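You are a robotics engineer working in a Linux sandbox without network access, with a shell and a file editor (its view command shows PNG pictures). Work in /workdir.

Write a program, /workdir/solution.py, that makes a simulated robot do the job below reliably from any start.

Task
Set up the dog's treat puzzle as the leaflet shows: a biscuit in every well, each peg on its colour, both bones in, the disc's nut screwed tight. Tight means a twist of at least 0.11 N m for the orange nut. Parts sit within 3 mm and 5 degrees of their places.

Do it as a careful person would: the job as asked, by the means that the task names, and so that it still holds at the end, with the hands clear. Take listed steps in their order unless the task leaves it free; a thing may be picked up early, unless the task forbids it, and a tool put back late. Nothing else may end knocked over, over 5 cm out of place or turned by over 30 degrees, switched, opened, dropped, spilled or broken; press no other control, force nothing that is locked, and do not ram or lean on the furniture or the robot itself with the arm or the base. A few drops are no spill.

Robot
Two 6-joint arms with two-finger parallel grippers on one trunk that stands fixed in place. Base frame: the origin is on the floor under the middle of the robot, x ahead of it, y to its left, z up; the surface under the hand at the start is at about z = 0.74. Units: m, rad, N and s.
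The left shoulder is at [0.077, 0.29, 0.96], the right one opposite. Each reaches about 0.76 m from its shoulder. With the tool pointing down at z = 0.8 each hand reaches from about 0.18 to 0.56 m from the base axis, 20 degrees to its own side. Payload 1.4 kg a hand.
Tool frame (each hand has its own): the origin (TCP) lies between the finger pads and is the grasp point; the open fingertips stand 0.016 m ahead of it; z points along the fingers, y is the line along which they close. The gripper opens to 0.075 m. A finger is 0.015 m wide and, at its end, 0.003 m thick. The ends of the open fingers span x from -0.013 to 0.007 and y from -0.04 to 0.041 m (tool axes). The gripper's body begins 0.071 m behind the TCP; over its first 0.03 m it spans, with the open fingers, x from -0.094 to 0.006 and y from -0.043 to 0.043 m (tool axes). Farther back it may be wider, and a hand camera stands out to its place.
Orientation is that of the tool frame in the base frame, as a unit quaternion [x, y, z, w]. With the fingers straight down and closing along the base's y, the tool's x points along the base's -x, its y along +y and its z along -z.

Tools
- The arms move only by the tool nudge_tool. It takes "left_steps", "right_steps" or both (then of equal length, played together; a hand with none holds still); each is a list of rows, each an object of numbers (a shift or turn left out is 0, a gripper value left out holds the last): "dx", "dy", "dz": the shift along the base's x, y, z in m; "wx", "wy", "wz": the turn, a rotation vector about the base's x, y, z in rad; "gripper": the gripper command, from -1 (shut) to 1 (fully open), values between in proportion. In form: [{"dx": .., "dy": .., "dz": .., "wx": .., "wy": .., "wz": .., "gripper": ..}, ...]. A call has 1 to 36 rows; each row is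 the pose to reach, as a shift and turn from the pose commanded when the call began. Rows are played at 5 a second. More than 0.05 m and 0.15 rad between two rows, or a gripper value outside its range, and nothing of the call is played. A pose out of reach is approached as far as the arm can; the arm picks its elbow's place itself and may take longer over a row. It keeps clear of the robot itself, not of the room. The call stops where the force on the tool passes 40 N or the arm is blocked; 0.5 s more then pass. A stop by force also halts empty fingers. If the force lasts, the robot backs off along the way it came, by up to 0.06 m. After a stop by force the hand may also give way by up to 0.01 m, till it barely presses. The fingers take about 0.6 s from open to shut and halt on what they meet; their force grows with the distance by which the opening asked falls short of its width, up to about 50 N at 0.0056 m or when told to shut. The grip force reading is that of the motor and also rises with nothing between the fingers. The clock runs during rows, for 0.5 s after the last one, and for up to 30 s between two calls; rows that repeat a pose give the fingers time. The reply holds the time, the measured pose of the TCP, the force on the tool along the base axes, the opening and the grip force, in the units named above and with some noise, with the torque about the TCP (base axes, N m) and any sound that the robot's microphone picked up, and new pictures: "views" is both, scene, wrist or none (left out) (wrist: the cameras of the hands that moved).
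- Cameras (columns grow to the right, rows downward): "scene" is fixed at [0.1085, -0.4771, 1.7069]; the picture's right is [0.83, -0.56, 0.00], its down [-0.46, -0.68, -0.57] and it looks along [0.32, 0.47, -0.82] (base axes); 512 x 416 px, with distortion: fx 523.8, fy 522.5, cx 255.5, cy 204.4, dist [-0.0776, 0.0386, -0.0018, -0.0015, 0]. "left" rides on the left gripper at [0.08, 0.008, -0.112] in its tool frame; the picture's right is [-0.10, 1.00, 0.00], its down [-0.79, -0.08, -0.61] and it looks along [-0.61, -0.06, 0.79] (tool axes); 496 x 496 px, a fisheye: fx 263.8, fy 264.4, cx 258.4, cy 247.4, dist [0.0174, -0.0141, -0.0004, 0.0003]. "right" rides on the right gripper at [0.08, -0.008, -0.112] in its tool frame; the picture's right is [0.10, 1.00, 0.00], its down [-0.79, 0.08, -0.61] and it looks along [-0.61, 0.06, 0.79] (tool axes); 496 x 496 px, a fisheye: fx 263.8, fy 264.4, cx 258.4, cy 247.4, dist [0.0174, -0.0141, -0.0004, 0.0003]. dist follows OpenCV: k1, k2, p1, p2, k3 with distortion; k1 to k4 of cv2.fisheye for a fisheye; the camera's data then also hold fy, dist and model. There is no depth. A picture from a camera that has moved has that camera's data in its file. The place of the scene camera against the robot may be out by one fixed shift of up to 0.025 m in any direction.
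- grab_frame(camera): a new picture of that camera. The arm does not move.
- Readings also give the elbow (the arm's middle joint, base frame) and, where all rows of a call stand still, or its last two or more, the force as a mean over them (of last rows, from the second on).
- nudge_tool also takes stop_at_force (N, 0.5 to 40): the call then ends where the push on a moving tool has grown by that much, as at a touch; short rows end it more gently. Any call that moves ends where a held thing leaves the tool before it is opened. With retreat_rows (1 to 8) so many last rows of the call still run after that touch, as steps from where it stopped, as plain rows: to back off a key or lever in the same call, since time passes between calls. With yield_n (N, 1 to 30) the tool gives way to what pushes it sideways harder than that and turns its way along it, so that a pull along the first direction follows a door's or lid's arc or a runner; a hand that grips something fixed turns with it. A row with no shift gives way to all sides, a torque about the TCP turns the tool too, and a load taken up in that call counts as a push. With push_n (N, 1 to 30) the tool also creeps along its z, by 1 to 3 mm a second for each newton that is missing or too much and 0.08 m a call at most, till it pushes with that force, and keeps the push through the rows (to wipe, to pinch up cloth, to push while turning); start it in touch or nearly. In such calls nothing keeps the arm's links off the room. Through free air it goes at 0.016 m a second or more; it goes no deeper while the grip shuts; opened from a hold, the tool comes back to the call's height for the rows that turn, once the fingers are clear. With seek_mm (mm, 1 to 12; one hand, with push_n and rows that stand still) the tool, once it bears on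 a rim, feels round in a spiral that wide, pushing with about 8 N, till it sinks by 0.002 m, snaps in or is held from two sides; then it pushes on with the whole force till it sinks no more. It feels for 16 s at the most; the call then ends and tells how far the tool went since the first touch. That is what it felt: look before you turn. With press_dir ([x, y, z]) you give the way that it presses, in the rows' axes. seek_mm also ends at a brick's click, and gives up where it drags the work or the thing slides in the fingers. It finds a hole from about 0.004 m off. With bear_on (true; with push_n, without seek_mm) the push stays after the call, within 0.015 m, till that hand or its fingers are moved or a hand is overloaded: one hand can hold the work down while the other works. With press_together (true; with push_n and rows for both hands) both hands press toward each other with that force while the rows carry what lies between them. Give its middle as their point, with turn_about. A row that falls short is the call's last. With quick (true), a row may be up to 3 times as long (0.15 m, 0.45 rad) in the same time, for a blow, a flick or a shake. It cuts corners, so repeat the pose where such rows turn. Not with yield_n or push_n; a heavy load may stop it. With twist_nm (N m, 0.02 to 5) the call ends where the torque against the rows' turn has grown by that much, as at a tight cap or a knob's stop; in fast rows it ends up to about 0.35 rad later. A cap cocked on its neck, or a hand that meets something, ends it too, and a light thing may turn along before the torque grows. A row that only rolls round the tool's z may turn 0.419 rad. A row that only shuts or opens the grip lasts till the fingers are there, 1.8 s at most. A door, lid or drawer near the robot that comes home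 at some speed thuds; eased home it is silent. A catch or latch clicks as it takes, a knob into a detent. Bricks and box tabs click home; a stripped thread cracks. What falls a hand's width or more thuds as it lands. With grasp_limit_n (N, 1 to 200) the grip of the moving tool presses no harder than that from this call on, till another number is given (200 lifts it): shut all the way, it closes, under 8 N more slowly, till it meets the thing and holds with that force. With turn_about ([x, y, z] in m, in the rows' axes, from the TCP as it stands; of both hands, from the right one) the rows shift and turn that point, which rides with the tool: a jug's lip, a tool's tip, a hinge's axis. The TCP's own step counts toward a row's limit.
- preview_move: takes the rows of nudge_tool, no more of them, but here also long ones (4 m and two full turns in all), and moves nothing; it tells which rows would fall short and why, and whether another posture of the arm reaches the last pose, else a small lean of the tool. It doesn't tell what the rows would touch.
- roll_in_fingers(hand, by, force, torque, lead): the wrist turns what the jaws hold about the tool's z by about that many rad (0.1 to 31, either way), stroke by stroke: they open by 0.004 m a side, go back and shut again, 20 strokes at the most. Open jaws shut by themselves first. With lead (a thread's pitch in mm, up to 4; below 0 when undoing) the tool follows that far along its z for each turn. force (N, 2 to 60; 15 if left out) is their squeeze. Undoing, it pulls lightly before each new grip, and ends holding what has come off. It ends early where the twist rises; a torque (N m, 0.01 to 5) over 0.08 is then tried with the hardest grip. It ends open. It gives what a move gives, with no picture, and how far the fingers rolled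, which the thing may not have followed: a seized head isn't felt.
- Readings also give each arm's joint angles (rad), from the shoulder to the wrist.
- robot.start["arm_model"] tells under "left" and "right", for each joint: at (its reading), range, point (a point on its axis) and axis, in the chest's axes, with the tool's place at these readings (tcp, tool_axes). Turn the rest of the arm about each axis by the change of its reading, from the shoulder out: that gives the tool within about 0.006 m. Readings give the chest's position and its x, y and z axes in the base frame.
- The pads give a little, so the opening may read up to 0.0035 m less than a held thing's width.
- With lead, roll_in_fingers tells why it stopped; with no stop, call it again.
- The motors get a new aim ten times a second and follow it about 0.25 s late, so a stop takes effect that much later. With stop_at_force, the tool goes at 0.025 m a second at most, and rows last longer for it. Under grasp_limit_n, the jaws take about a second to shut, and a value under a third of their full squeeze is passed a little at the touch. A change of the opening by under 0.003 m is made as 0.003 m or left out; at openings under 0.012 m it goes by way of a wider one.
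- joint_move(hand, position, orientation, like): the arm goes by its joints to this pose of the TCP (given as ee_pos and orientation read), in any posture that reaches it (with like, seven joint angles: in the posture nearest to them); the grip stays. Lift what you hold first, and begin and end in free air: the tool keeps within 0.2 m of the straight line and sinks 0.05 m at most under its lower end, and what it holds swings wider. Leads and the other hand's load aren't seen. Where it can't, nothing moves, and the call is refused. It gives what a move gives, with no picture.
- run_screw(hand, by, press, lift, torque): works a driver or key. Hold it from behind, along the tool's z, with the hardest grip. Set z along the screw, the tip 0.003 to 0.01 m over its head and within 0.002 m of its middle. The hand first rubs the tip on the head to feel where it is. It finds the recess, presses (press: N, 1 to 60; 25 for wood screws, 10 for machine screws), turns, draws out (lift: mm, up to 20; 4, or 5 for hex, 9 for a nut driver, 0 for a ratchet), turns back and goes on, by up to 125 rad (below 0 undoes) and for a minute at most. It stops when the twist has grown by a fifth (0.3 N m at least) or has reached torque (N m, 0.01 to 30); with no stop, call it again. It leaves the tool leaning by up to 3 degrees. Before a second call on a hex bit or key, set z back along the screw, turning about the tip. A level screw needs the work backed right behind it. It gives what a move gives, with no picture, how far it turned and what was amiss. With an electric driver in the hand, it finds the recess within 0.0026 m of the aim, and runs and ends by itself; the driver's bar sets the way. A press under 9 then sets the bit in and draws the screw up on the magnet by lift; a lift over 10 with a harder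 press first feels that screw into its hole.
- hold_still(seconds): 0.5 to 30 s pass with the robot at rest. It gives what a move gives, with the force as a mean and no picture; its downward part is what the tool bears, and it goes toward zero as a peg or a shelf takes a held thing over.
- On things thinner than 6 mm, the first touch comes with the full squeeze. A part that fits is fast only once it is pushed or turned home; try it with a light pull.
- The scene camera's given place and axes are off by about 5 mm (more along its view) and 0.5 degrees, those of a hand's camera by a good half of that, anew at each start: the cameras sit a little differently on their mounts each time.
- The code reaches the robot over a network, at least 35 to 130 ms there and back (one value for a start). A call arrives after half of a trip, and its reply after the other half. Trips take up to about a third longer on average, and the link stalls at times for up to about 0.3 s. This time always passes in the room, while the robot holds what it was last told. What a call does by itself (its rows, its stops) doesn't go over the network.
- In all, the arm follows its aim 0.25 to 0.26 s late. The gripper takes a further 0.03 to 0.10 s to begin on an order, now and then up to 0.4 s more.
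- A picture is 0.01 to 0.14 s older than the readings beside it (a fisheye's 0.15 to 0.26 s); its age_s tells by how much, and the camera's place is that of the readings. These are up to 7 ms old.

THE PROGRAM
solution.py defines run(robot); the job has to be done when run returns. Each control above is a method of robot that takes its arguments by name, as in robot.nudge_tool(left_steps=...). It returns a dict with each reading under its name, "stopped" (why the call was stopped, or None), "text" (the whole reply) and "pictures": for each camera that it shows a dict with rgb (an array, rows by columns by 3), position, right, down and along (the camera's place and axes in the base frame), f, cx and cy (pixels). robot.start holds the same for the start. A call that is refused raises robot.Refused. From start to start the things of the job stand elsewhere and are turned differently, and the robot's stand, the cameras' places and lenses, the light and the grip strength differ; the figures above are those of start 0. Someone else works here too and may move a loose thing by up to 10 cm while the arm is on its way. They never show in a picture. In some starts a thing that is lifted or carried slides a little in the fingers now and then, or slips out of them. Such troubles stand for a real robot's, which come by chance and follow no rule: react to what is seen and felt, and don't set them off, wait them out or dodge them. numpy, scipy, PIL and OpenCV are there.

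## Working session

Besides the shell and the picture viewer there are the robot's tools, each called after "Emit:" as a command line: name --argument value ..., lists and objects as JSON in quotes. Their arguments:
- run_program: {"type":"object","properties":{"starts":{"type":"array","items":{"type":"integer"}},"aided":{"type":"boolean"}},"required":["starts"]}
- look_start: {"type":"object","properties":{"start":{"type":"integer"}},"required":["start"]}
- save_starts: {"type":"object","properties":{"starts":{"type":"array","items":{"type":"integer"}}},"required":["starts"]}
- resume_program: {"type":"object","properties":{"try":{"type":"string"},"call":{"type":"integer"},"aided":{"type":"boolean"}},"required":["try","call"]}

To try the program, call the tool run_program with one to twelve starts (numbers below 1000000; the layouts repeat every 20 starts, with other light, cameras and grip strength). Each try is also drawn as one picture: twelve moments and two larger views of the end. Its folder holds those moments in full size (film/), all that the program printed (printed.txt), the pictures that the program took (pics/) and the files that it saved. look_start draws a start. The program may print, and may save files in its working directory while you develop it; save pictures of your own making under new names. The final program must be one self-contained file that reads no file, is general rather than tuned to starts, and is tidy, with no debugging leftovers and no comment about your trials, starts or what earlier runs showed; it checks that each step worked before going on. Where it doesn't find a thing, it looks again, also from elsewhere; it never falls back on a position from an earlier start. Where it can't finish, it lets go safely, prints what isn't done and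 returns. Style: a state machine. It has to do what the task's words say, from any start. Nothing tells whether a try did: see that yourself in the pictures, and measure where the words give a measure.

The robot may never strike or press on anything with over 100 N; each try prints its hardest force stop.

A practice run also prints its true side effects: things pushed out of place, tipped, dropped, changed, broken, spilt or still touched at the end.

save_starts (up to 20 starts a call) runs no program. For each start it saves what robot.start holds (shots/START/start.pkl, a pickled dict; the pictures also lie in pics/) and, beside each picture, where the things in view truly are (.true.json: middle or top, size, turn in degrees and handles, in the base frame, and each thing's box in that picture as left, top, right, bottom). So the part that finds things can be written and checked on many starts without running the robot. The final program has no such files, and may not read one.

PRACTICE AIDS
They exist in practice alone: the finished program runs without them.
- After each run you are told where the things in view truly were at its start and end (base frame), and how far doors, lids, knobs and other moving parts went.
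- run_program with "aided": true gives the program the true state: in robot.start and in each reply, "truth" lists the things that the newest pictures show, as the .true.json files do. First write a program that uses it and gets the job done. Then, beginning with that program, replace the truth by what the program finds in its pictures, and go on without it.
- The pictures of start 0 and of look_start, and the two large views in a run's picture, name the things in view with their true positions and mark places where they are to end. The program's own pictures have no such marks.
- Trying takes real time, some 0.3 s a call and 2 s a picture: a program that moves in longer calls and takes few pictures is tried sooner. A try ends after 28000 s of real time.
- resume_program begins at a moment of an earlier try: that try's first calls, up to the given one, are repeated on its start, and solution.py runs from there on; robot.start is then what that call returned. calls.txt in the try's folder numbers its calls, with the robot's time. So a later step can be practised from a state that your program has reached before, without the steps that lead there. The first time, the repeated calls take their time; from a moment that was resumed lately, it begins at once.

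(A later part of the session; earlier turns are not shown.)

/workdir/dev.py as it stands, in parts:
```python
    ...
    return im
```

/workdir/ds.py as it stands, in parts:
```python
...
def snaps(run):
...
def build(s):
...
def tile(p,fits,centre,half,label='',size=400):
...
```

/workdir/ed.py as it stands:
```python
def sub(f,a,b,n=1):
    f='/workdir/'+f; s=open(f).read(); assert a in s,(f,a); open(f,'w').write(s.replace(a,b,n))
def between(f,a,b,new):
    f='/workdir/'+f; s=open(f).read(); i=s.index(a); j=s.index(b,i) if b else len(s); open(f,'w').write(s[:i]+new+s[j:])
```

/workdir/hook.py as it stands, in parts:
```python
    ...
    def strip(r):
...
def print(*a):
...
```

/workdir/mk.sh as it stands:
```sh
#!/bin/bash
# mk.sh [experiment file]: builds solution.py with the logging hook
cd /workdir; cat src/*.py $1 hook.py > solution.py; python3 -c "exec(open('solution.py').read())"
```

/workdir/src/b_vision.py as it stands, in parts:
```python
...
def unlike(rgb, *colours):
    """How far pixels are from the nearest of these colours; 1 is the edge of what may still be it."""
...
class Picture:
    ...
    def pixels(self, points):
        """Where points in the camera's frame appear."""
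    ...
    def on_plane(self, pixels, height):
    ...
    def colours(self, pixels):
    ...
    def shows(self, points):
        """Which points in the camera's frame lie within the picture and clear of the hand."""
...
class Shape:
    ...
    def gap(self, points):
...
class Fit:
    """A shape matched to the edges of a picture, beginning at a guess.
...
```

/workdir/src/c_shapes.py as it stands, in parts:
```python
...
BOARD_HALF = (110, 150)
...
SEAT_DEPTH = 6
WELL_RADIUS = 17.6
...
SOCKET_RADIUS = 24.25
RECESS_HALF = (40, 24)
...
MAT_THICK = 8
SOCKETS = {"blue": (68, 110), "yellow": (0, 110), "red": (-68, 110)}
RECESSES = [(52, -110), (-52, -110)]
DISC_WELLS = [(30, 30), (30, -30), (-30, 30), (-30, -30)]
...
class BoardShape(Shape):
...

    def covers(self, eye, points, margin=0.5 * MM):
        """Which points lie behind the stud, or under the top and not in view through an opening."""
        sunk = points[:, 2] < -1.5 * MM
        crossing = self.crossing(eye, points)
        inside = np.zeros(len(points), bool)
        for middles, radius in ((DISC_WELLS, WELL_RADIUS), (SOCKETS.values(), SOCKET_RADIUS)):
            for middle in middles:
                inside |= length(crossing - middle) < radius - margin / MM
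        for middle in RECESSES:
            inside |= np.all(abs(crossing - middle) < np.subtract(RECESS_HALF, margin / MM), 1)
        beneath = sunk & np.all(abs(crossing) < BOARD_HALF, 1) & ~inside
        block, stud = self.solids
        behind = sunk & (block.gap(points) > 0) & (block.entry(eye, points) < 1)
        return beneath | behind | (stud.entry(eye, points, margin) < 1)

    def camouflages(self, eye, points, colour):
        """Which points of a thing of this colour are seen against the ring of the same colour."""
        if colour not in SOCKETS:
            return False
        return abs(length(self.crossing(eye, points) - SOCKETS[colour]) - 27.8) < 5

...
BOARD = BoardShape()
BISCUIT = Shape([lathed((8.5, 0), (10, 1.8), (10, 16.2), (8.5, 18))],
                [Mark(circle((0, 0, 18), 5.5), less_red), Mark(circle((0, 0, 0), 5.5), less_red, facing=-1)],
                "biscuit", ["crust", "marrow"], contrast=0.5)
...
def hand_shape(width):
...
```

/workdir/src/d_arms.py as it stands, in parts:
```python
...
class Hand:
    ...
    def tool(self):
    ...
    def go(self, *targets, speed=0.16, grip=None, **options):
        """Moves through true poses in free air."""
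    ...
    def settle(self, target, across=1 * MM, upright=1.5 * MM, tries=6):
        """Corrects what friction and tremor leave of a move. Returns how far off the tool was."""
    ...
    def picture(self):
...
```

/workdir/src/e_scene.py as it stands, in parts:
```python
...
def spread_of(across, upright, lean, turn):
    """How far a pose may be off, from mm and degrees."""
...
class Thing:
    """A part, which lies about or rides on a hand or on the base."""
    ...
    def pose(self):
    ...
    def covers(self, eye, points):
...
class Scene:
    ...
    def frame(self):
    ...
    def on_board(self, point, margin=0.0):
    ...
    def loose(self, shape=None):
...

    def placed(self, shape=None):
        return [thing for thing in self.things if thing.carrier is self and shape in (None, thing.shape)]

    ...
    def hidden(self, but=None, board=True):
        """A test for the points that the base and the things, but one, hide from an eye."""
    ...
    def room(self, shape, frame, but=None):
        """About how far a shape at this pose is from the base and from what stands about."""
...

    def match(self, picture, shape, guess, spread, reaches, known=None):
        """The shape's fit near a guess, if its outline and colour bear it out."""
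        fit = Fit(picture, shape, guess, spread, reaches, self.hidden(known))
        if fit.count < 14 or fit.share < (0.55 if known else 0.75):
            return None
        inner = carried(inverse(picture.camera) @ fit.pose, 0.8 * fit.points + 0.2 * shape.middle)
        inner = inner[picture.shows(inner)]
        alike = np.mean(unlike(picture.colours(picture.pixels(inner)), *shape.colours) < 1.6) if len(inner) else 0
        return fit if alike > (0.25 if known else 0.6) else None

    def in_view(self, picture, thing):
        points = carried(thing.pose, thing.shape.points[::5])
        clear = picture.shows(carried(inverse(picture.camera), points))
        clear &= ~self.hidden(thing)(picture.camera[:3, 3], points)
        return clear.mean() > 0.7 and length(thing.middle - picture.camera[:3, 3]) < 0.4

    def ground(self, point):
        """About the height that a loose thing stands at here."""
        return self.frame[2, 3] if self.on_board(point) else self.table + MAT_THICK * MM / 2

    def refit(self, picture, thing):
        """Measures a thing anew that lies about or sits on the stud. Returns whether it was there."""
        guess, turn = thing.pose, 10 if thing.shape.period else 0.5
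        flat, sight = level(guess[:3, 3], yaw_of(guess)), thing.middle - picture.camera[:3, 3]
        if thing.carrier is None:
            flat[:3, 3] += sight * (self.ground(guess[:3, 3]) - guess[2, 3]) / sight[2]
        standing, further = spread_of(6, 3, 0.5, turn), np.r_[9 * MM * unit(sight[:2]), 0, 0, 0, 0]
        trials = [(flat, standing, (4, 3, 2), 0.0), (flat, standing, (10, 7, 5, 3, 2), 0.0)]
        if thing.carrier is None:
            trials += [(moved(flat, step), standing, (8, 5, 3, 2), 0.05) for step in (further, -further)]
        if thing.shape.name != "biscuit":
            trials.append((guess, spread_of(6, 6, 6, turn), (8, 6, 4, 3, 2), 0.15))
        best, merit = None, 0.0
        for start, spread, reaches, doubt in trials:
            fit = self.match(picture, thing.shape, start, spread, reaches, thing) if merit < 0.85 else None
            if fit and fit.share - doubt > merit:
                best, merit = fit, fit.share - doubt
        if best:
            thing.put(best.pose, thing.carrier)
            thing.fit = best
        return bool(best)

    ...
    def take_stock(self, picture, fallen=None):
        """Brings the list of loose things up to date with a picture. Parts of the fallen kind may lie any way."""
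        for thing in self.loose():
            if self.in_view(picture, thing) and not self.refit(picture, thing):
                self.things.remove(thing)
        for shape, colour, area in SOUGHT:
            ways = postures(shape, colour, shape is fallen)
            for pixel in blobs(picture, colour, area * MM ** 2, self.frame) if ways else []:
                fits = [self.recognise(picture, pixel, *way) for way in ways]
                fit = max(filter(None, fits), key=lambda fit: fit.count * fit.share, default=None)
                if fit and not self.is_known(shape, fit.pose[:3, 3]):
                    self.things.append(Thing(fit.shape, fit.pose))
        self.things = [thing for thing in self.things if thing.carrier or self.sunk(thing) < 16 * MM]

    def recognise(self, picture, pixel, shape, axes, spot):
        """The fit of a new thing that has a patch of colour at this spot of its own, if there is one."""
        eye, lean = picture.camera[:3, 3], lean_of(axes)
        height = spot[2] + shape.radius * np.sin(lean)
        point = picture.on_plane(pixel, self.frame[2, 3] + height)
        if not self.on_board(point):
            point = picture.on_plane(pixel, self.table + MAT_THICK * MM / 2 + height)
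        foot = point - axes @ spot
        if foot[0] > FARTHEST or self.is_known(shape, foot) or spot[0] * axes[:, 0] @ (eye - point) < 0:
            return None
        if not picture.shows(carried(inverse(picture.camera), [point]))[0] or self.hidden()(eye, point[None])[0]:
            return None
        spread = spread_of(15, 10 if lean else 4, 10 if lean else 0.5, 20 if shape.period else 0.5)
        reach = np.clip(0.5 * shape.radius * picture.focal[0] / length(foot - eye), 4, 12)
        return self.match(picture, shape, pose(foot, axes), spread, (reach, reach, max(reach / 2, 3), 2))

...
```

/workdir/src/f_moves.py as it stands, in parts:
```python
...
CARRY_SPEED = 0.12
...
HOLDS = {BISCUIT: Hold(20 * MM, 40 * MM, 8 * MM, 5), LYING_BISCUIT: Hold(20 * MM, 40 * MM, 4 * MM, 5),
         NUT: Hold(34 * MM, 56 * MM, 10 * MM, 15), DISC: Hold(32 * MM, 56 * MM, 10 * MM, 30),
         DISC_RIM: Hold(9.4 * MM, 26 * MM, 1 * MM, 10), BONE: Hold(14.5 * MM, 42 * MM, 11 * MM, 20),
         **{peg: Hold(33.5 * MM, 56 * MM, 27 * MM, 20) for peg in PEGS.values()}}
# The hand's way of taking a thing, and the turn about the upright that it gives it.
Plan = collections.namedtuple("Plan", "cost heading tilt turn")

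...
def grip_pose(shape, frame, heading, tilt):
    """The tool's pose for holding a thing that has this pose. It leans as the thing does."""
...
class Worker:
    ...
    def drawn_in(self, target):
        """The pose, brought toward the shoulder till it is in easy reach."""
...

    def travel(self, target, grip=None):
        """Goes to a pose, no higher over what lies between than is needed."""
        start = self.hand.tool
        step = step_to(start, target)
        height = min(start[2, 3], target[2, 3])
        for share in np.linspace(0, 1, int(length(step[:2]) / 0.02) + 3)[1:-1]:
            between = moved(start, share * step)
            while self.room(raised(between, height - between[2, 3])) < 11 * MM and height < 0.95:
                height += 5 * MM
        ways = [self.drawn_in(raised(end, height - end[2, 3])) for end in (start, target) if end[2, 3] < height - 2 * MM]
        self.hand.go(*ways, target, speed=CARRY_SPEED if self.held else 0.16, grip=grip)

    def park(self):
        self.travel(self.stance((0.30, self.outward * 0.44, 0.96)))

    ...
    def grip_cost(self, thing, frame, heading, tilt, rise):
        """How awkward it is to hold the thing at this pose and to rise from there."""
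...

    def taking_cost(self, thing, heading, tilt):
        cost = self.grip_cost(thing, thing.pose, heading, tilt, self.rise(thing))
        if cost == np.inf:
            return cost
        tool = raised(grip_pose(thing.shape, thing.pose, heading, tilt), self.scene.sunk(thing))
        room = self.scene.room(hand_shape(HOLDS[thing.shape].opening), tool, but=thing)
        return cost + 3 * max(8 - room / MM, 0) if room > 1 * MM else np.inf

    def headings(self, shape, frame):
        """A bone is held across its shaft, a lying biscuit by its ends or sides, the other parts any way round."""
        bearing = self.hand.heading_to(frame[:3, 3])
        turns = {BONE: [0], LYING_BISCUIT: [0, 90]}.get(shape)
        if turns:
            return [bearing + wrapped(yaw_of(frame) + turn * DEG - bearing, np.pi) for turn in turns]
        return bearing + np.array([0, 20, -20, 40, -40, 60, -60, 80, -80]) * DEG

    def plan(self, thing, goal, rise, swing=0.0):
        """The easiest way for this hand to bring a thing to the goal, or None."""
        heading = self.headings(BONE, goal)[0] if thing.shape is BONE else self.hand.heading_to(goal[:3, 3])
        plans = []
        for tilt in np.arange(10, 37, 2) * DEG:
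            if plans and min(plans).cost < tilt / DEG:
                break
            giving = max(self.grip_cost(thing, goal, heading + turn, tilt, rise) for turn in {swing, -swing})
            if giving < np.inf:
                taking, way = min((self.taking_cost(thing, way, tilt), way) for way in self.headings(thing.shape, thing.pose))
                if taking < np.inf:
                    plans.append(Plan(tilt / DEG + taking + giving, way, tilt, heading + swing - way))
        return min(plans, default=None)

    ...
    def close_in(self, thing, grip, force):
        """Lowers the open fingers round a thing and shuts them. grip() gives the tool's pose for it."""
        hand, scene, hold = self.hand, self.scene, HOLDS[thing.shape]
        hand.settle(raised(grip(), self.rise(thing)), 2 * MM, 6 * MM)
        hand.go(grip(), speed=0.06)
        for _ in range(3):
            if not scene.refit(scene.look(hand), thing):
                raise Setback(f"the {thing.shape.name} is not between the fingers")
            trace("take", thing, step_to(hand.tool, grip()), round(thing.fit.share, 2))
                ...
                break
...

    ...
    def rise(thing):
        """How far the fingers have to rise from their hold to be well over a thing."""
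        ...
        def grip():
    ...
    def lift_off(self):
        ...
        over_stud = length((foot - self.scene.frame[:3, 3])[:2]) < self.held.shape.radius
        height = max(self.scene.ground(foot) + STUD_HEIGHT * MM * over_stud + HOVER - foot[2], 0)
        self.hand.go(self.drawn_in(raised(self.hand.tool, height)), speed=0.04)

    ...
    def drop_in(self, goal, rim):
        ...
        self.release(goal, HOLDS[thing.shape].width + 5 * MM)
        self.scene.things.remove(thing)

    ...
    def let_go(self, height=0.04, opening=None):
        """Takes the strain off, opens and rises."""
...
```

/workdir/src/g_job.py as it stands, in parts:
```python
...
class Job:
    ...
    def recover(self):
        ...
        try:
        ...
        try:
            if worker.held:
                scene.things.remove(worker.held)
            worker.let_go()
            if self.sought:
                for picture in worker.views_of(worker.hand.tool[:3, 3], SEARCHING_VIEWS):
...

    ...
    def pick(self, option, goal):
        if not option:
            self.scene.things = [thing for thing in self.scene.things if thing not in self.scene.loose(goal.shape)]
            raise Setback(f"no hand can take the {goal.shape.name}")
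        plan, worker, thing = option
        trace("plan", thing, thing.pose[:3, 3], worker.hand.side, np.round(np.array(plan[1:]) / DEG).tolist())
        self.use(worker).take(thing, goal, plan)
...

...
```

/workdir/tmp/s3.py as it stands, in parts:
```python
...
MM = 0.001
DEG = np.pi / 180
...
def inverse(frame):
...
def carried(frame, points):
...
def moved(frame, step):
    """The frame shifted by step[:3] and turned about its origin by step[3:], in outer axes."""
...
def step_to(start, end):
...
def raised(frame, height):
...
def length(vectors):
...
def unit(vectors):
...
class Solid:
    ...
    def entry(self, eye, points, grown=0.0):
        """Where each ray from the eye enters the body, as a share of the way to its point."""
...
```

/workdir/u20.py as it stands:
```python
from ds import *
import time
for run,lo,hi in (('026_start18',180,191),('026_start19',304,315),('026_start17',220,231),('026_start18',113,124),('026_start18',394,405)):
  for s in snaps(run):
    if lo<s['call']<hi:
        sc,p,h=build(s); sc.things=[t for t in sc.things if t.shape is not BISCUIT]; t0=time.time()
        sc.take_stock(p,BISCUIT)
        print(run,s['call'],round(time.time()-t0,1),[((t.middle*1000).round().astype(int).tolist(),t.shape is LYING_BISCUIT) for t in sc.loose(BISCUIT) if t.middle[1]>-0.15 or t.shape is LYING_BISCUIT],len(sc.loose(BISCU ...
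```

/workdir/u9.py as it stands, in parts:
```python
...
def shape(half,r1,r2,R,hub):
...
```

Emit:
run_program --starts '[18,19,0]' --aided true

```text
start 18: the program ran to its end; ended at 904 s after 551 calls; force stops 0; side effects: none; picture: runs/027_start18/film.png
truly, at the start (base frame, m): treat puzzle base middle [0.53, 0.085, 0.779], turned -90.0 degrees; dog biscuit middle [0.44, -0.187, 0.757], turned -168.0 degrees; dog biscuit middle [0.452, -0.242, 0.757], turned -128.0 degrees; dog biscuit middle [0.464, -0.297, 0.757], turned -88.0 degrees; dog biscuit middle [0.493, -0.179, 0.757], turned -48.0 degrees; dog biscuit middle [0.504, -0.234, 0.757], turned -8.0 degrees; dog biscuit middle [0.516, -0.289, 0.757], turned 32.0 degrees; dog biscuit middle [0.545, -0.171, 0.757], turned 72.0 degrees; dog biscuit middle [0.557, -0.226, 0.757], turned 112.0 degrees; dog biscuit middle [0.569, -0.281, 0.757], turned 152.0 degrees; red peg middle [0.462, 0.368, 0.769], turned -168.0 degrees; yellow peg middle [0.449, 0.433, 0.769], turned -168.0 degrees; blue peg middle [0.476, 0.303, 0.769], turned -168.0 degrees; bone lid middle [0.635, -0.142, 0.76], turned -78.0 degrees; bone lid middle [0.651, -0.215, 0.76], turned -78.0 degrees; green disc middle [0.609, 0.399, 0.761], turned -138.0 degrees
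truly, at the end (base frame, m): treat puzzle base middle [0.53, 0.085, 0.779], turned -90.0 degrees; dog biscuit middle [0.565, 0.12, 0.759], turned -45.0 degrees; dog biscuit middle [0.464, -0.297, 0.757], turned -88.0 degrees; dog biscuit middle [0.5, 0.054, 0.758], turned 21.0 degrees; dog biscuit middle [0.512, -0.277, 0.757], turned 33.0 degrees; dog biscuit middle [0.5, 0.114, 0.758], turned 146.0 degrees; dog biscuit middle [0.559, 0.054, 0.758], turned -175.0 degrees; red peg middle [0.462, 0.368, 0.769], turned -168.0 degrees; yellow peg middle [0.449, 0.433, 0.769], turned -168.0 degrees; blue peg middle [0.476, 0.303, 0.769], turned -168.0 degrees; bone lid middle [0.635, -0.142, 0.76], turned -78.0 degrees; bone lid middle [0.651, -0.215, 0.76], turned -78.0 degrees; green disc middle [0.609, 0.399, 0.761], turned -138.0 degrees; orange nut middle [0.663, -0.274, 0.758], turned -168.0 degrees; grey peg board middle [0.565, 0.39, 0.744], turned -78.0 degrees; grey biscuit board middle [0.565, -0.22, 0.744], turned -78.0 degrees
None state  [] CALIBRATE
Setback at a biscuit in every well: the held thing left the tool
Setback at a biscuit in every well: the biscuit is not where it was
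Setback at a biscuit in every well: the biscuit is not between the fingers
Setback at a biscuit in every well: the biscuit is not between the fingers
Setback at a biscuit in every well: the biscuit is not where it was
Setback at a biscuit in every well: the biscuit is not where it was
Setback at a biscuit in every well: the held thing left the tool
Setback at a biscuit in every well: the held thing left the tool
Setback at a biscuit in every well: the held thing left the tool
Setback at a biscuit in every well: the held thing left the tool
Setback at a biscuit in every well: the held thing left the tool
Not done: a biscuit in every well; the disc on its stud; the disc's window toward the bones; the nut on the stud; the nut screwed tight; each peg on its colour; both bones in; the disc set straight; the last check

start 19: the program ran to its end; ended at 2339 s after 1568 calls; force stops 0; side effects: none; picture: runs/027_start19/film.png
truly, at the start (base frame, m): treat puzzle base middle [0.53, 0.085, 0.779], turned -90.0 degrees; dog biscuit middle [0.44, -0.187, 0.757], turned -168.0 degrees; dog biscuit middle [0.452, -0.242, 0.757], turned -128.0 degrees; dog biscuit middle [0.464, -0.297, 0.757], turned -88.0 degrees; dog biscuit middle [0.493, -0.179, 0.757], turned -48.0 degrees; dog biscuit middle [0.504, -0.234, 0.757], turned -8.0 degrees; dog biscuit middle [0.516, -0.289, 0.757], turned 32.0 degrees; dog biscuit middle [0.545, -0.171, 0.757], turned 72.0 degrees; dog biscuit middle [0.557, -0.226, 0.757], turned 112.0 degrees; dog biscuit middle [0.569, -0.281, 0.757], turned 152.0 degrees; red peg middle [0.462, 0.368, 0.769], turned -168.0 degrees; yellow peg middle [0.449, 0.433, 0.769], turned -168.0 degrees; blue peg middle [0.476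, 0.303, 0.769], turned -168.0 degrees; bone lid middle [0.635, -0.142, 0.76], turned -78.0 degrees; bone lid middle [0.651, -0.215, 0.76], turned -78.0 degrees; green disc middle [0.609, 0.399, 0.761], turned -138.0 degrees
truly, at the end (base frame, m): 
None state  [] CALIBRATE
Setback at a biscuit in every well: the held thing left the tool
Setback at a biscuit in every well: the held thing left the tool
Setback at a biscuit in every well: the held thing left the tool
Setback at a biscuit in every well: the held thing left the tool
Setback at a biscuit in every well: the biscuit is not where it was
Setback at the disc on its stud: the held thing left the tool
Setback at the nut on the stud: the held thing left the tool
Setback at the nut on the stud: the nut does not catch the thread
Setback at the nut on the stud: the nut does not catch the thread
Setback at the nut on the stud: the nut does not catch the thread
Setback at the nut on the stud: the nut does not catch the thread
Setback at the nut on the stud: the nut does not catch the thread
Setback at the nut on the stud: the nut does not catch the thread
Setback at the nut on the stud: the nut does not catch the thread
Setback at the nut on the stud: the nut does not catch the thread
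Setback at the nut on the stud: the nut does not catch the thread
Setback at the nut on the stud: the nut is not where it was
Not done: the nut on the stud; the nut screwed tight; each peg on its colour; both bones in; the disc set straight; the last check

start 0: the program ran to its end; ended at 2303 s after 1375 calls; force stops 0; side effects: none; picture: runs/027_start0/film.png
truly, at the start (base frame, m): treat puzzle base middle [0.53, 0.085, 0.779], turned -90.0 degrees; dog biscuit middle [0.437, -0.2, 0.757], turned -168.0 degrees; dog biscuit middle [0.449, -0.255, 0.757], turned -128.0 degrees; dog biscuit middle [0.46, -0.31, 0.757], turned -88.0 degrees; dog biscuit middle [0.49, -0.192, 0.757], turned -48.0 degrees; dog biscuit middle [0.501, -0.247, 0.757], turned -8.0 degrees; dog biscuit middle [0.513, -0.302, 0.757], turned 32.0 degrees; dog biscuit middle [0.542, -0.184, 0.757], turned 72.0 degrees; dog biscuit middle [0.554, -0.239, 0.757], turned 112.0 degrees; dog biscuit middle [0.565, -0.293, 0.757], turned 152.0 degrees; red peg middle [0.462, 0.368, 0.769], turned -168.0 degrees; yellow peg middle [0.449, 0.433, 0.769], turned -168.0 degrees; blue peg middle [0.476, 0.303, 0.769], turned -168.0 degrees; bone lid middle [0.632, -0.154, 0.76], turned -78.0 degrees; bone lid middle [0.647, -0.228, 0.76], turned -78.0 degrees; green disc middle [0.609, 0.399, 0.761], turned -138.0 degrees
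truly, at the end (base frame, m): treat puzzle base middle [0.53, 0.085, 0.779], turned -90.0 degrees; dog biscuit middle [0.478, -0.025, 0.758], turned -52.0 degrees; dog biscuit middle [0.58, -0.027, 0.758], turned 120.0 degrees; red peg middle [0.462, 0.195, 0.792], turned 168.0 degrees; yellow peg middle [0.531, 0.194, 0.792], turned 161.0 degrees; blue peg middle [0.599, 0.195, 0.792], turned -176.0 degrees; bone lid middle [0.6, -0.09, 0.752], turned -90.0 degrees; bone lid middle [0.583, -0.026, 0.783], turned -90.0 degrees; green disc middle [0.529, 0.085, 0.79], turned -91.0 degrees; orange nut middle [0.53, 0.085, 0.814], turned -34.0 degrees; grey peg board middle [0.565, 0.39, 0.744], turned -78.0 degrees; grey biscuit board middle [0.56, -0.234, 0.744], turned -78.0 degrees
None state  [] CALIBRATE
Setback at a biscuit in every well: the held thing left the tool
Setback at a biscuit in every well: the held thing left the tool
Setback at a biscuit in every well: the held thing left the tool
Setback at a biscuit in every well: the held thing left the tool
Setback at a biscuit in every well: the biscuit is not between the fingers
Setback at a biscuit in every well: the biscuit is not between the fingers
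Setback at a biscuit in every well: the biscuit is not where it was
Setback at the disc on its stud: the held thing left the tool
Setback at each peg on its colour: the held thing left the tool
Setback at both bones in: the held thing left the tool
Setback at both bones in: the bone is not where it was
Setback at both bones in: no hand can take the bone
Setback at both bones in: no hand can take the bone
Setback at both bones in: no hand can take the bone
Setback at both bones in: no hand can take the bone
Setback at both bones in: no hand can take the bone
Setback at both bones in: no hand can take the bone
Setback at both bones in: no hand can take the bone
Setback at both bones in: no hand can take the bone
Setback at both bones in: no hand can take the bone
Not done: both bones in; the disc set straight; the last check
```

```bash
cd /workdir && for s in 18 19 0; do echo == $s; grep -e DROP -e truth -e known -e Setback runs/027_start$s/trace.txt | grep -v "left the tool" | python3 -c "
import sys,re
for l in sys.stdin:
    l=l.strip()
    if ' truth ' in l: l=re.sub(r'\(\[\d+, -?\d+, 758\], 0\),? ?','',l)
    print(l[:200].replace('Setback at ',''))" | head -42; done
```

```text
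== 18
110 DROP biscuit [477.2, 101.2, 798.9] 12 22
122 truth  [] [([478, 34, 786], 0)]
122 known  [] [([479, 35, 794], 0)] 8 8
a biscuit in every well: the biscuit is not where it was
138 truth  [] [([478, 34, 786], 0)]
138 known  [] [([487, 35, 786], 0)] 8 8
a biscuit in every well: the biscuit is not between the fingers
161 truth  [] [([478, 34, 786], 0)]
161 known  [] [([482, 34, 792], 0)] 8 8
a biscuit in every well: the biscuit is not between the fingers
182 truth  [] [([478, 34, 786], 0)]
182 known  [] [([482, 33, 791], 0)] 8 8
a biscuit in every well: the biscuit is not where it was
197 truth  [] [([478, 34, 786], 0)]
197 known  [] [([482, 32, 789], 0)] 8 8
a biscuit in every well: the biscuit is not where it was
212 truth  [] [([478, 34, 786], 0)]
212 known  [] [([484, 33, 789], 0)] 8 8
249 DROP biscuit [375.4, -13.7, 792.4] 10 16
261 truth  [] [([391, -60, 749], 180)]
261 known  [] [([396, -60, 756], 0)] 7 7
326 DROP biscuit [565.4, 112.6, 799.3] 15 18
338 truth  [] [([565, 120, 759], 90), ([532, 196, 758], 180)]
338 known  [] [] 5 6
430 DROP biscuit [565.6, 47.6, 802.0] 13 17
442 truth  [] [([565, 120, 759], 90), ([549, -5, 786], 0), ([532, 196, 758], 180), ]
442 known  [] [([553, -5, 793], 0)] 4 4
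482 DROP biscuit [566.8, -219.4, 794.9] 2 18
494 truth  [] [([565, 120, 759], 90), ([532, 196, 758], 180), ]
494 known  [] [] 3 3
539 DROP biscuit [537.0, -212.8, 793.0] 3 16
551 truth  [] [([565, 120, 759], 90), ([532, 196, 758], 180), ]
551 known  [] [] 2 2
== 19
139 DROP biscuit [379.5, -16.1, 785.0] 10 16
151 truth  [] [([386, -56, 749], 180)]
151 known  [] [([390, -56, 752], 0)] 7 7
191 DROP biscuit [391.3, -70.0, 762.0] 7 14
203 truth  [] [([411, -135, 749], 0), ([531, 193, 758], 180)]
203 known  [] [([415, -134, 753], 0)] 6 6
313 DROP biscuit [508.4, 42.3, 797.5] 14 18
325 truth  [] [([531, 193, 758], 180), ([501, -40, 781], 90)]
325 known  [] [] 2 3
462 DROP biscuit [587.5, -27.3, 791.4] 14 17
474 truth  [] [([568, -60, 786], 0), ([531, 193, 758], 180), ([501, -40, 781], 90)]
474 known  [] [([572, -60, 790], 0)] 1 2
a biscuit in every well: the biscuit is not where it was
547 truth  [] [([568, -60, 786], 0), ([531, 193, 758], 180), ([501, -40, 781], 90)]
547 known  [] [([573, -64, 787], 0), ([507, -38, 789], 90)] 2 2
635 DROP disc [581.4, 288.4, 826.9] 6 19
647 truth  [] [([589, 351, 761], 0)]
647 known  [] [([594, 351, 764], 0)] 1 0
736 DROP nut [471.9, -98.1, 784.9] 11 22
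748 truth  [] []
748 known  [] [([485, -174, 756], 0)] 1 0
the nut on the stud: the nut does not catch the thread
828 truth  [] []
828 known  [] [([363, 0, 752], 0)] 1 0
the nut on the stud: the nut does not catch the thread
917 truth  [] []
917 known  [] [([364, -2, 752], 0)] 1 0
the nut on the stud: the nut does not catch the thread
1004 truth  [] []
1004 known  [] [([365, -1, 752], 0)] 1 0
the nut on the stud: the nut does not catch the thread
1090 truth  [] []
1090 known  [] [([367, -1, 752], 1)] 1 0
the nut on the stud: the nut does not catch the thread
1188 truth  [] []
1188 known  [] [([367, 1, 752], 0)] 1 0
the nut on the stud: the nut does not catch the thread
1278 truth  [] []
1278 known  [] [([366, 1, 752], 0)] 1 0
the nut on the stud: the nut does not catch the thread
1370 truth  [] []
1370 known  [] [([366, -1, 752], 0)] 1 0
== 0
84 DROP biscuit [493.4, -56.7, 822.4] 8 25
96 truth  [] [([463, -117, 749], 0)]
96 known  [] [([467, -115, 756], 0)] 10 9
190 DROP biscuit [482.9, 137.7, 795.3] 8 15
202 truth  [] [([427, 84, 786], 0), ]
202 known  [] [([433, 84, 785], 0)] 8 7
279 DROP biscuit [542.3, 99.9, 837.2] 11 18
291 truth  [] [([485, 68, 786], 0), ]
291 known  [] [([489, 68, 791], 0)] 7 6
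389 DROP biscuit [519.7, -19.4, 797.4] 12 19
401 truth  [] [([526, -84, 749], 0)]
401 known  [] [([530, -83, 755], 0)] 4 3
a biscuit in every well: the biscuit is not between the fingers
454 truth  [] []
454 known  [] [] 4 2
a biscuit in every well: the biscuit is not between the fingers
474 truth  [] []
474 known  [] [] 4 2
a biscuit in every well: the biscuit is not where it was
520 truth  [] []
520 known  [] [] 1 1
571 DROP disc [571.2, 247.7, 827.0] 8 19
583 truth  [] [([584, 307, 761], 0)]
583 known  [] [([588, 308, 765], 0)] 1 0
908 DROP blue peg [604.6, 200.4, 800.7] 10 12
920 truth  [] [([597, 197, 796], 34)]
920 known  [] [] 0 0
1072 DROP bone [594.6, -35.8, 797.0] 6 10
1084 truth  [] [([600, -90, 752], 0), ([647, -229, 760], 0)]
1084 known  [] [([660, -235, 760], 0), ([608, -90, 754], 0)] 2 0
both bones in: the bone is not where it was
1111 truth  [] [([600, -90, 752], 0), ([647, -229, 760], 0)]
1111 known  [] [([605, -88, 757], 1), ([656, -229, 761], 0)] 2 0
both bones in: no hand can take the bone
1183 truth  [] [([600, -90, 752], 0), ([583, -26, 783], 0)]
1183 known  [] [([608, -91, 754], 0)] 1 0
both bones in: no hand can take the bone
1207 truth  [] [([600, -90, 752], 0), ([583, -26, 783], 0)]
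1207 known  [] [([609, -90, 754], 0)] 1 0
both bones in: no hand can take the bone
1231 truth  [] [([600, -90, 752], 0), ([583, -26, 783], 0)]
1231 known  [] [([607, -90, 755], 0)] 1 0
```

```bash
cd /workdir && export OMP_NUM_THREADS=1 OPENBLAS_NUM_THREADS=1 && python3 - <<'EOF'
from ds import *
out=[]
for s in snaps('027_start18'):
    if 123<s['call']<200:
        sc,p,h=build(s)
        for r in s['refits']:
            if r['name']=='biscuit' and r['guess'][1,3]>0 and r['guess'][1,3]<0.06 and len(out)<8:
                t=Thing(BISCUIT,r['guess']); at=carried(sc.frame,[-0.052,-0.051,0])
                fit=Fit(p,BISCUIT,pose(at),spread_of(3,2,.5,.5),(4,3,2),sc.hidden(board=True) if 0 else None)
                print(s['call'],r['by'],r['seen'],(carried(inverse(sc.frame),r['guess'][:3,3])*1000).round(1),(carried(inverse(sc.frame),r['pose'][:3,3])*1000).round(1),'| from truth',round(fit.share,2),fit.count,(carried(inverse(sc.frame),fit.pose[:3,3])*1000).round(1))
                out.append(tile(p,[fit],at+[0,0,.009],36,str(s['call']),300))
out+=[out[0]*0]*(8-len(out))
for s in snaps('027_start19'):
    if s['call'] in (741,744,747) or 750<s['call']<758:
        sc,p,h=build(s)
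        if len(out)<12: out.append(tile(p,[],[.485,-.174,.756],50,str(s['call']),300))
out+=[out[0]*0]*(12-len(out))
cv2.imwrite('tmp/a.png',np.vstack([np.hstack(out[k:k+4]) for k in (0,4,8)]))
EOF
tail -5 runs/027_start19/trace.txt | cut -c1-200
```

```text
125 take_stock False [-55.3 -49.3   2.3] [-55.3 -49.3   2.3] | from truth 0.48 40 [-52.4 -50.7   0.3]
134 take_stock True [-52.5 -50.3  -0.6] [-48.2 -49.5  -6.2] | from truth 0.58 38 [-51.6 -50.6  -0.9]
143 close_in True [-48.1 -49.5  -6.2] [-52.1 -50.9  -0.5] | from truth 0.7 69 [-51.7 -51.3  -0.9]
148 close_in False [-52.1 -50.9  -0.5] [-52.1 -50.9  -0.5] | from truth 0.48 47 [-53.4 -49.9   1. ]
154 take_stock True [-52.1 -50.9  -0.6] [-52.7 -50.4  -0.6] | from truth 0.78 46 [-52.7 -50.4  -0.6]
157 take_stock True [-52.7 -50.4  -0.6] [-52.9 -50.1   0.4] | from truth 0.67 44 [-52.8 -50.1   0.2]
160 take_stock True [-52.9 -50.2   0.4] [-52.5 -50.6  -0.8] | from truth 0.86 55 [-52.5 -50.5  -0.4]
163 take_stock True [-52.5 -50.7  -0.8] [-53.2 -49.9   1. ] | from truth 0.63 51 [-52.8 -50.2   0.1]
Setback at the nut on the stud: the nut is not where it was
1568 truth  [] []
1568 known  [] [([378, 67, 754], 0)] 1 0
Not done: the nut on the stud; the nut screwed tight; each peg on its colour; both bones in; the disc set straight; the last check
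1568 state  [] CLEAR
```

View /workdir/tmp/a.png

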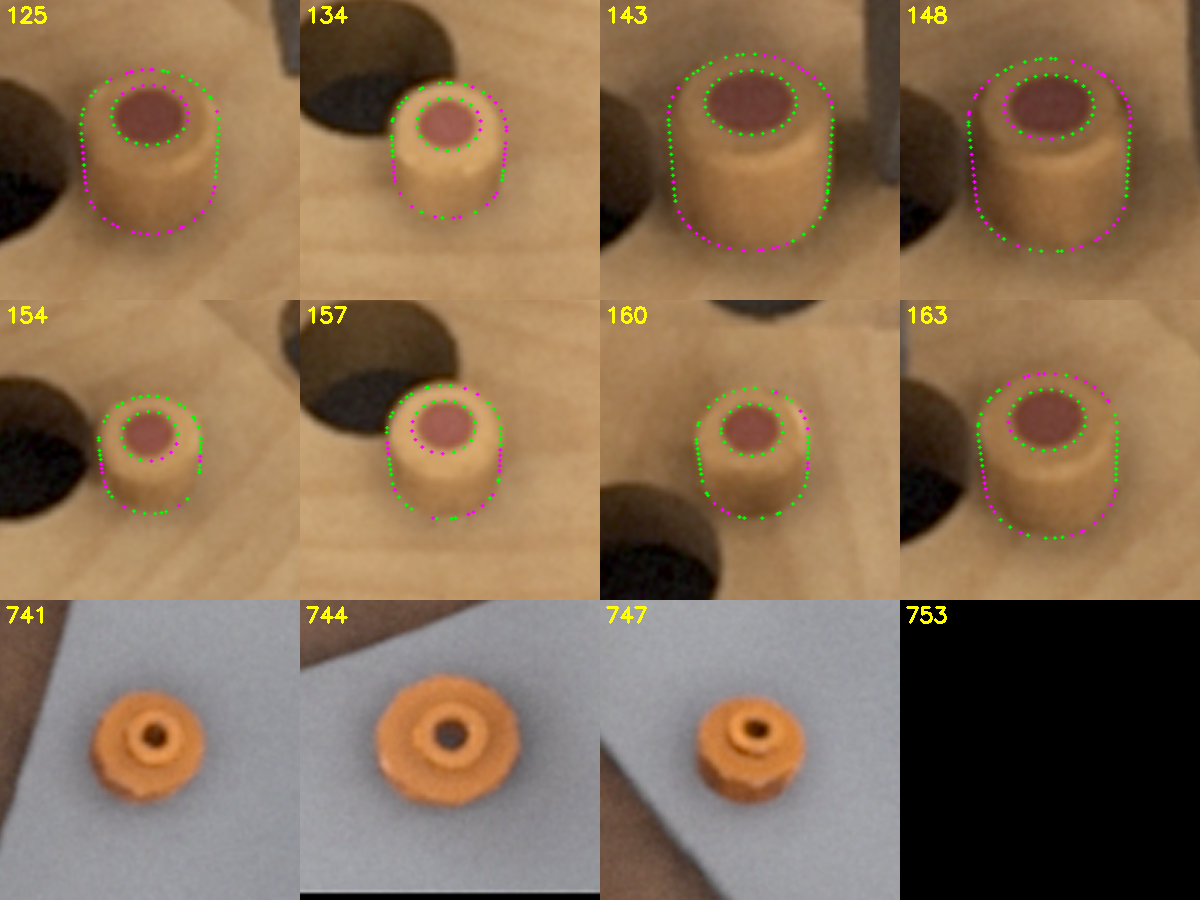

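```bash
cd /workdir && export OMP_NUM_THREADS=1 OPENBLAS_NUM_THREADS=1 && cp -r src bak/src_027 && python3 - <<'EOF'
from ed import *
between('src/c_shapes.py','    def covers(self, eye, points, margin=0.5 * MM):','    def camouflages','''    def covers(self, eye, points, margin=0.5 * MM):
        """Which points lie behind the stud, or under the top and not in view through an opening."""
        sunk = points[:, 2] < -1.5 * MM
        crossing = self.crossing(eye, points)
        beneath = sunk & np.all(abs(crossing) < BOARD_HALF, 1) & ~self.opens(crossing, margin / MM)
        block, stud = self.solids
        behind = sunk & (block.gap(points) > 0) & (block.entry(eye, points) < 1)
        return beneath | behind | (stud.entry(eye, points, margin) < 1)

    @staticmethod
    def opens(places, margin):
        """Which places in the plane of the top lie within a hollow."""
        return np.any([length(places - well) < WELL_RADIUS - margin for well in DISC_WELLS]
                      + [length(places - socket) < SOCKET_RADIUS - margin for socket in SOCKETS.values()]
                      + [np.all(abs(places - recess) + margin < RECESS_HALF, -1) for recess in RECESSES], 0)

''')
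between('src/e_scene.py','    def match(','    def in_view','''    def match(self, picture, shape, guess, spread, reaches, known=None):
        """The shape's fit near a guess, if its outline and colour bear it out. A biscuit is faint against wood."""
        fit = Fit(picture, shape, guess, spread, reaches, self.hidden(known))
        faint = shape.name == "biscuit" and self.on_board(guess[:3, 3])
        if fit.count < 14 or fit.share < (0.55 if known else 0.75) - 0.18 * faint:
            return None
        inner = carried(inverse(picture.camera) @ fit.pose, 0.8 * fit.points + 0.2 * shape.middle)
        inner = inner[picture.shows(inner)]
        alike = np.mean(unlike(picture.colours(picture.pixels(inner)), *shape.colours) < 1.6) if len(inner) else 0
        return fit if alike > (0.25 if known else 0.6) else None

''')
between('src/e_scene.py','    def ground(','    def refit(','''    def ground(self, point):
        """About the height that a loose thing stands at here, and its doubt in mm."""
        if not self.on_board(point):
            return self.table + MAT_THICK * MM / 2, 3.5
        return self.frame[2, 3] - SEAT_DEPTH * MM * BOARD.opens(carried(inverse(self.frame), point)[:2] / MM, 3), 1.5

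''')
sub('src/e_scene.py','''        if thing.carrier is None:
            flat[:3, 3] += sight * (self.ground(guess[:3, 3]) - guess[2, 3]) / sight[2]
        standing, further = spread_of(6, 3, 0.5, turn), np.r_[9 * MM * unit(sight[:2]), 0, 0, 0, 0]''','''        height, upright = (guess[2, 3], 3) if thing.carrier else self.ground(guess[:3, 3])
        flat[:3, 3] += sight * (height - guess[2, 3]) / sight[2]
        standing, further = spread_of(6, upright, 0.5, turn), np.r_[9 * MM * unit(sight[:2]), 0, 0, 0, 0]''')
sub('src/e_scene.py','''        point = picture.on_plane(pixel, self.frame[2, 3] + height)
        if not self.on_board(point):
            point = picture.on_plane(pixel, self.table + MAT_THICK * MM / 2 + height)
        foot''','''        ground, upright = self.ground(picture.on_plane(pixel, self.frame[2, 3] + height))
        point = picture.on_plane(pixel, ground + height)
        foot''')
sub('src/e_scene.py','spread_of(15, 10 if lean else 4, 10 if lean else 0.5,','spread_of(15, 10 if lean else upright, 10 if lean else 0.5,')
sub('src/f_moves.py','max(self.scene.ground(foot) + STUD','max(self.scene.ground(foot)[0] + STUD')
between('src/f_moves.py','    def travel(self, target, grip=None):','    def park','''    def clear_height(self, tool, height):
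        while self.room(raised(tool, height - tool[2, 3])) < 11 * MM and height < 0.95:
            height += 5 * MM
        return height

    def travel(self, target, grip=None):
        """Goes to a pose, no higher over what lies between than is needed. A load rises late and sinks early."""
        start = self.hand.tool
        step = step_to(start, target)
        ways = [moved(start, share * step) for share in np.linspace(0, 1, int(length(step[:2]) / 0.02) + 3)]
        lowest = min(start[2, 3], target[2, 3])
        needed = [lowest, *[self.clear_height(way, lowest) for way in ways[1:-1]], lowest]
        lead = 2 if self.held else len(ways)
        heights = [min(max(needed[:k + lead + 1]), max(needed[max(k - lead, 0):])) for k in range(len(ways))]
        corners = [k for k in range(len(ways)) if k in (0, len(ways) - 1) or np.ptp(heights[k - 1:k + 2]) > 0]
        path = [self.drawn_in(raised(ways[k], heights[k] - ways[k][2, 3])) for k in corners
                if 0 < k < len(ways) - 1 or heights[k] > ways[k][2, 3] + 2 * MM]
        self.hand.go(*path, target, speed=CARRY_SPEED if self.held else 0.16, grip=grip)

''')
EOF
grep -n "opening" src/f_moves.py
```

```text
12:# How each kind of part is held: its width there, the opening to come with, the fingertips' height on it, the force.
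13:Hold = collections.namedtuple("Hold", "width opening height force")
164:        room = self.scene.room(hand_shape(HOLDS[thing.shape].opening), tool, but=thing)
230:        self.travel(raised(grip(), self.rise(thing)), grip=HOLDS[shape].opening)
315:    def release(self, goal, opening=None):
318:        if opening is None:
320:        hand.grip(opening or HOLDS[thing.shape].opening)
379:        self.travel(raised(self.astride(thing, swing, tilt), self.rise(thing)), grip=HOLDS[thing.shape].opening)
422:        self.travel(raised(pinch(0), 45 * MM), grip=HOLDS[DISC_RIM].opening)
430:        self.let_go(opening=HOLDS[DISC_RIM].opening)
432:    def let_go(self, height=0.04, opening=None):
436:        hand.grip(opening or np.clip(hand.width + 20 * MM, 40 * MM, OPEN_WIDTH))
```

```bash
cd /workdir && export OMP_NUM_THREADS=1 OPENBLAS_NUM_THREADS=1 && python3 - <<'EOF'
from ed import *
sub('src/f_moves.py','"cost heading tilt turn")','"cost heading tilt opening turn")')
between('src/f_moves.py','    def taking_cost(','    def headings','''    def taking(self, thing, heading, tilt):
        """The cost of taking a thing this way, and the opening for it, which is narrow where there is little room."""
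        cost, hold = self.grip_cost(thing, thing.pose, heading, tilt, self.rise(thing)), HOLDS[thing.shape]
        tool = raised(grip_pose(thing.shape, thing.pose, heading, tilt), self.scene.sunk(thing))
        for opening, extra in ((hold.opening, 0), (hold.width + 8 * MM, 30)) if cost < np.inf else ():
            room = self.scene.room(hand_shape(opening), tool, but=thing)
            if room > 1 * MM:
                return cost + extra + 3 * max(8 - room / MM, 0), heading, opening
        return np.inf, heading, hold.opening

''')
sub('src/f_moves.py','''                taking, way = min((self.taking_cost(thing, way, tilt), way) for way in self.headings(thing.shape, thing.pose))
                if taking < np.inf:
                    plans.append(Plan(tilt / DEG + taking + giving, way, tilt, heading + swing - way))''','''                taking, way, opening = min(self.taking(thing, way, tilt) for way in ways)
                if taking < np.inf:
                    plans.append(Plan(tilt / DEG + taking + giving, way, tilt, opening, heading + swing - way))''')
sub('src/f_moves.py','''        plans = []
''','''        ways, plans = self.headings(thing.shape, thing.pose), []
''')
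sub('src/f_moves.py','self.travel(raised(grip(), self.rise(thing)), grip=HOLDS[shape].opening)','self.travel(raised(grip(), self.rise(thing)), grip=plan.opening)')
sub('src/f_moves.py','''        hand.settle(raised(grip(), self.rise(thing)), 2 * MM, 6 * MM)''','''        hand.settle(raised(grip(), self.rise(thing)), min((hand.width - hold.width) / 8, 2 * MM), 6 * MM)''')
sub('src/g_job.py','''            if worker.held:
                scene.things.remove(worker.held)
            worker.let_go()
''','''            doubted = [thing for thing in scene.loose() if length(thing.middle - worker.hand.tool[:3, 3]) < 25 * MM]
            scene.forget(worker.held, *doubted)
            worker.let_go()
''')
sub('src/g_job.py','''            self.scene.things = [thing for thing in self.scene.things if thing not in self.scene.loose(goal.shape)]
''','''            self.scene.forget(*self.scene.loose(goal.shape))
''')
sub('src/e_scene.py','''    def placed(self''','''    def forget(self, *things):
        self.things = [thing for thing in self.things if thing not in things]

    def placed(self''')
sub('src/e_scene.py','''        self.things = [thing for thing in self.things if thing.carrier or self.sunk(thing) < 16 * MM]
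''','''        self.forget(*[thing for thing in self.loose() if self.sunk(thing) > 16 * MM])
''')
sub('src/e_scene.py','self.things.remove(thing)','self.forget(thing)')
sub('src/f_moves.py','self.scene.things.remove(thing)','self.scene.forget(thing)')
sub('src/g_job.py','np.round(np.array(plan[1:]) / DEG).tolist())','np.round(np.array(plan[1:]) / [DEG, DEG, MM, DEG]).tolist())')
EOF
./mk.sh; python3 u20.py; python3 - <<'EOF'
from ds import *
for s in snaps('027_start18'):
    if 123<s['call']<215:
        sc,p,h=build(s)
        for r in s['refits']:
            if r['name']=='biscuit' and r['guess'][1,3]>0 and r['guess'][1,3]<0.06:
                sc.things=[t for t in sc.things if length(t.pose[:3,3]-r['guess'][:3,3])>.015]; t=Thing(BISCUIT,r['guess']); sc.things.append(t)
                print(s['call'],r['by'],r['seen'],sc.refit(p,t),(carried(inverse(sc.frame),t.pose[:3,3])*1000).round(1),t.fit and round(t.fit.share,2))
                # a stale one elsewhere on the base
                for at in ((-80,-20),(0,-60),(-75,40)):
                    u=Thing(BISCUIT,sc.frame@pose(np.r_[at,0]*MM)); sc.things.append(u)
                    if sc.in_view(p,u) and sc.refit(p,u): print('     FALSE',at,round(u.fit.share,2),(carried(inverse(sc.frame),u.pose[:3,3])*1000).round(1))
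                    sc.things.remove(u)
EOF
```

```text
026_start18 184 0.8 [([410, -54, 752], True)] 3
026_start18 187 0.6 [([409, -53, 751], True)] 1
026_start18 190 1.4 [([407, -55, 759], True)] 4
026_start19 308 0.8 [([502, -29, 787], True), ([551, 51, 790], True), ([494, 106, 791], True)] 3
026_start19 311 0.9 [] 0
026_start19 314 1.4 [([504, -28, 784], True)] 1
026_start17 224 0.7 [([445, 48, 790], False)] 1
026_start17 227 0.6 [([446, 48, 788], False)] 1
026_start17 230 1.1 [([530, 193, 778], False), ([445, 49, 791], False)] 2
026_start18 117 0.4 [([481, 40, 791], False), ([457, 172, 799], True)] 2
026_start18 120 0.5 [([481, 40, 790], False)] 1
026_start18 123 0.5 [([480, 40, 792], False)] 2
026_start18 398 0.8 [([571, -18, 785], False), ([565, 106, 787], True)] 2
026_start18 401 0.8 [([569, -18, 786], False), ([465, 159, 790], True)] 2
026_start18 404 1.2 [([510, 168, 810], True), ([560, 107, 787], True), ([571, -19, 785], False)] 4
125 take_stock False True [-52.6 -50.5   0.5] 0.53
134 take_stock True True [-52.2 -50.7  -0.2] 0.64
143 close_in True True [-52.1 -50.9  -0.5] 0.7
148 close_in False True [-53.4 -49.9   1. ] 0.48
154 take_stock True True [-52.8 -50.3  -0.2] 0.85
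157 take_stock True True [-52.8 -50.1   0.3] 0.71
160 take_stock True True [-52.6 -50.4  -0.2] 0.89
163 take_stock True True [-52.8 -50.2   0.2] 0.62
169 close_in False True [-52.  -51.1  -0.8] 0.43
175 take_stock True True [-52.7 -50.3  -0.2] 0.73
178 take_stock True True [-53.1 -50.1   0.5] 0.61
181 take_stock True True [-52.9 -50.7  -0.8] 0.69
184 take_stock False True [-53.2 -50.1   0.6] 0.49
199 take_stock False True [-53.2 -49.8   1.7] 0.46
```

```bash
cd /workdir && export OMP_NUM_THREADS=1 OPENBLAS_NUM_THREADS=1 && python3 - <<'EOF'
from ed import *
sub('src/e_scene.py','fit.share < (0.55 if known else 0.75) - 0.18 * faint:','fit.share < (0.55 - 0.18 * faint if known else 0.75):')
EOF
./mk.sh; python3 u20.py
```

```text
026_start18 184 0.8 [([410, -54, 752], True)] 3
026_start18 187 0.6 [([409, -53, 751], True)] 1
026_start18 190 1.4 [([407, -55, 759], True)] 4
026_start19 308 0.8 [] 0
026_start19 311 0.9 [] 0
026_start19 314 1.4 [] 0
026_start17 224 0.7 [] 0
026_start17 227 0.6 [([446, 48, 788], False)] 1
026_start17 230 1.2 [([530, 193, 778], False), ([445, 49, 791], False)] 2
026_start18 117 0.4 [] 0
026_start18 120 0.5 [([481, 40, 790], False)] 1
026_start18 123 0.6 [([480, 40, 792], False)] 2
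026_start18 398 0.8 [([571, -18, 785], False)] 1
026_start18 401 0.9 [([569, -18, 786], False)] 1
026_start18 404 1.2 [([571, -19, 785], False)] 2
```

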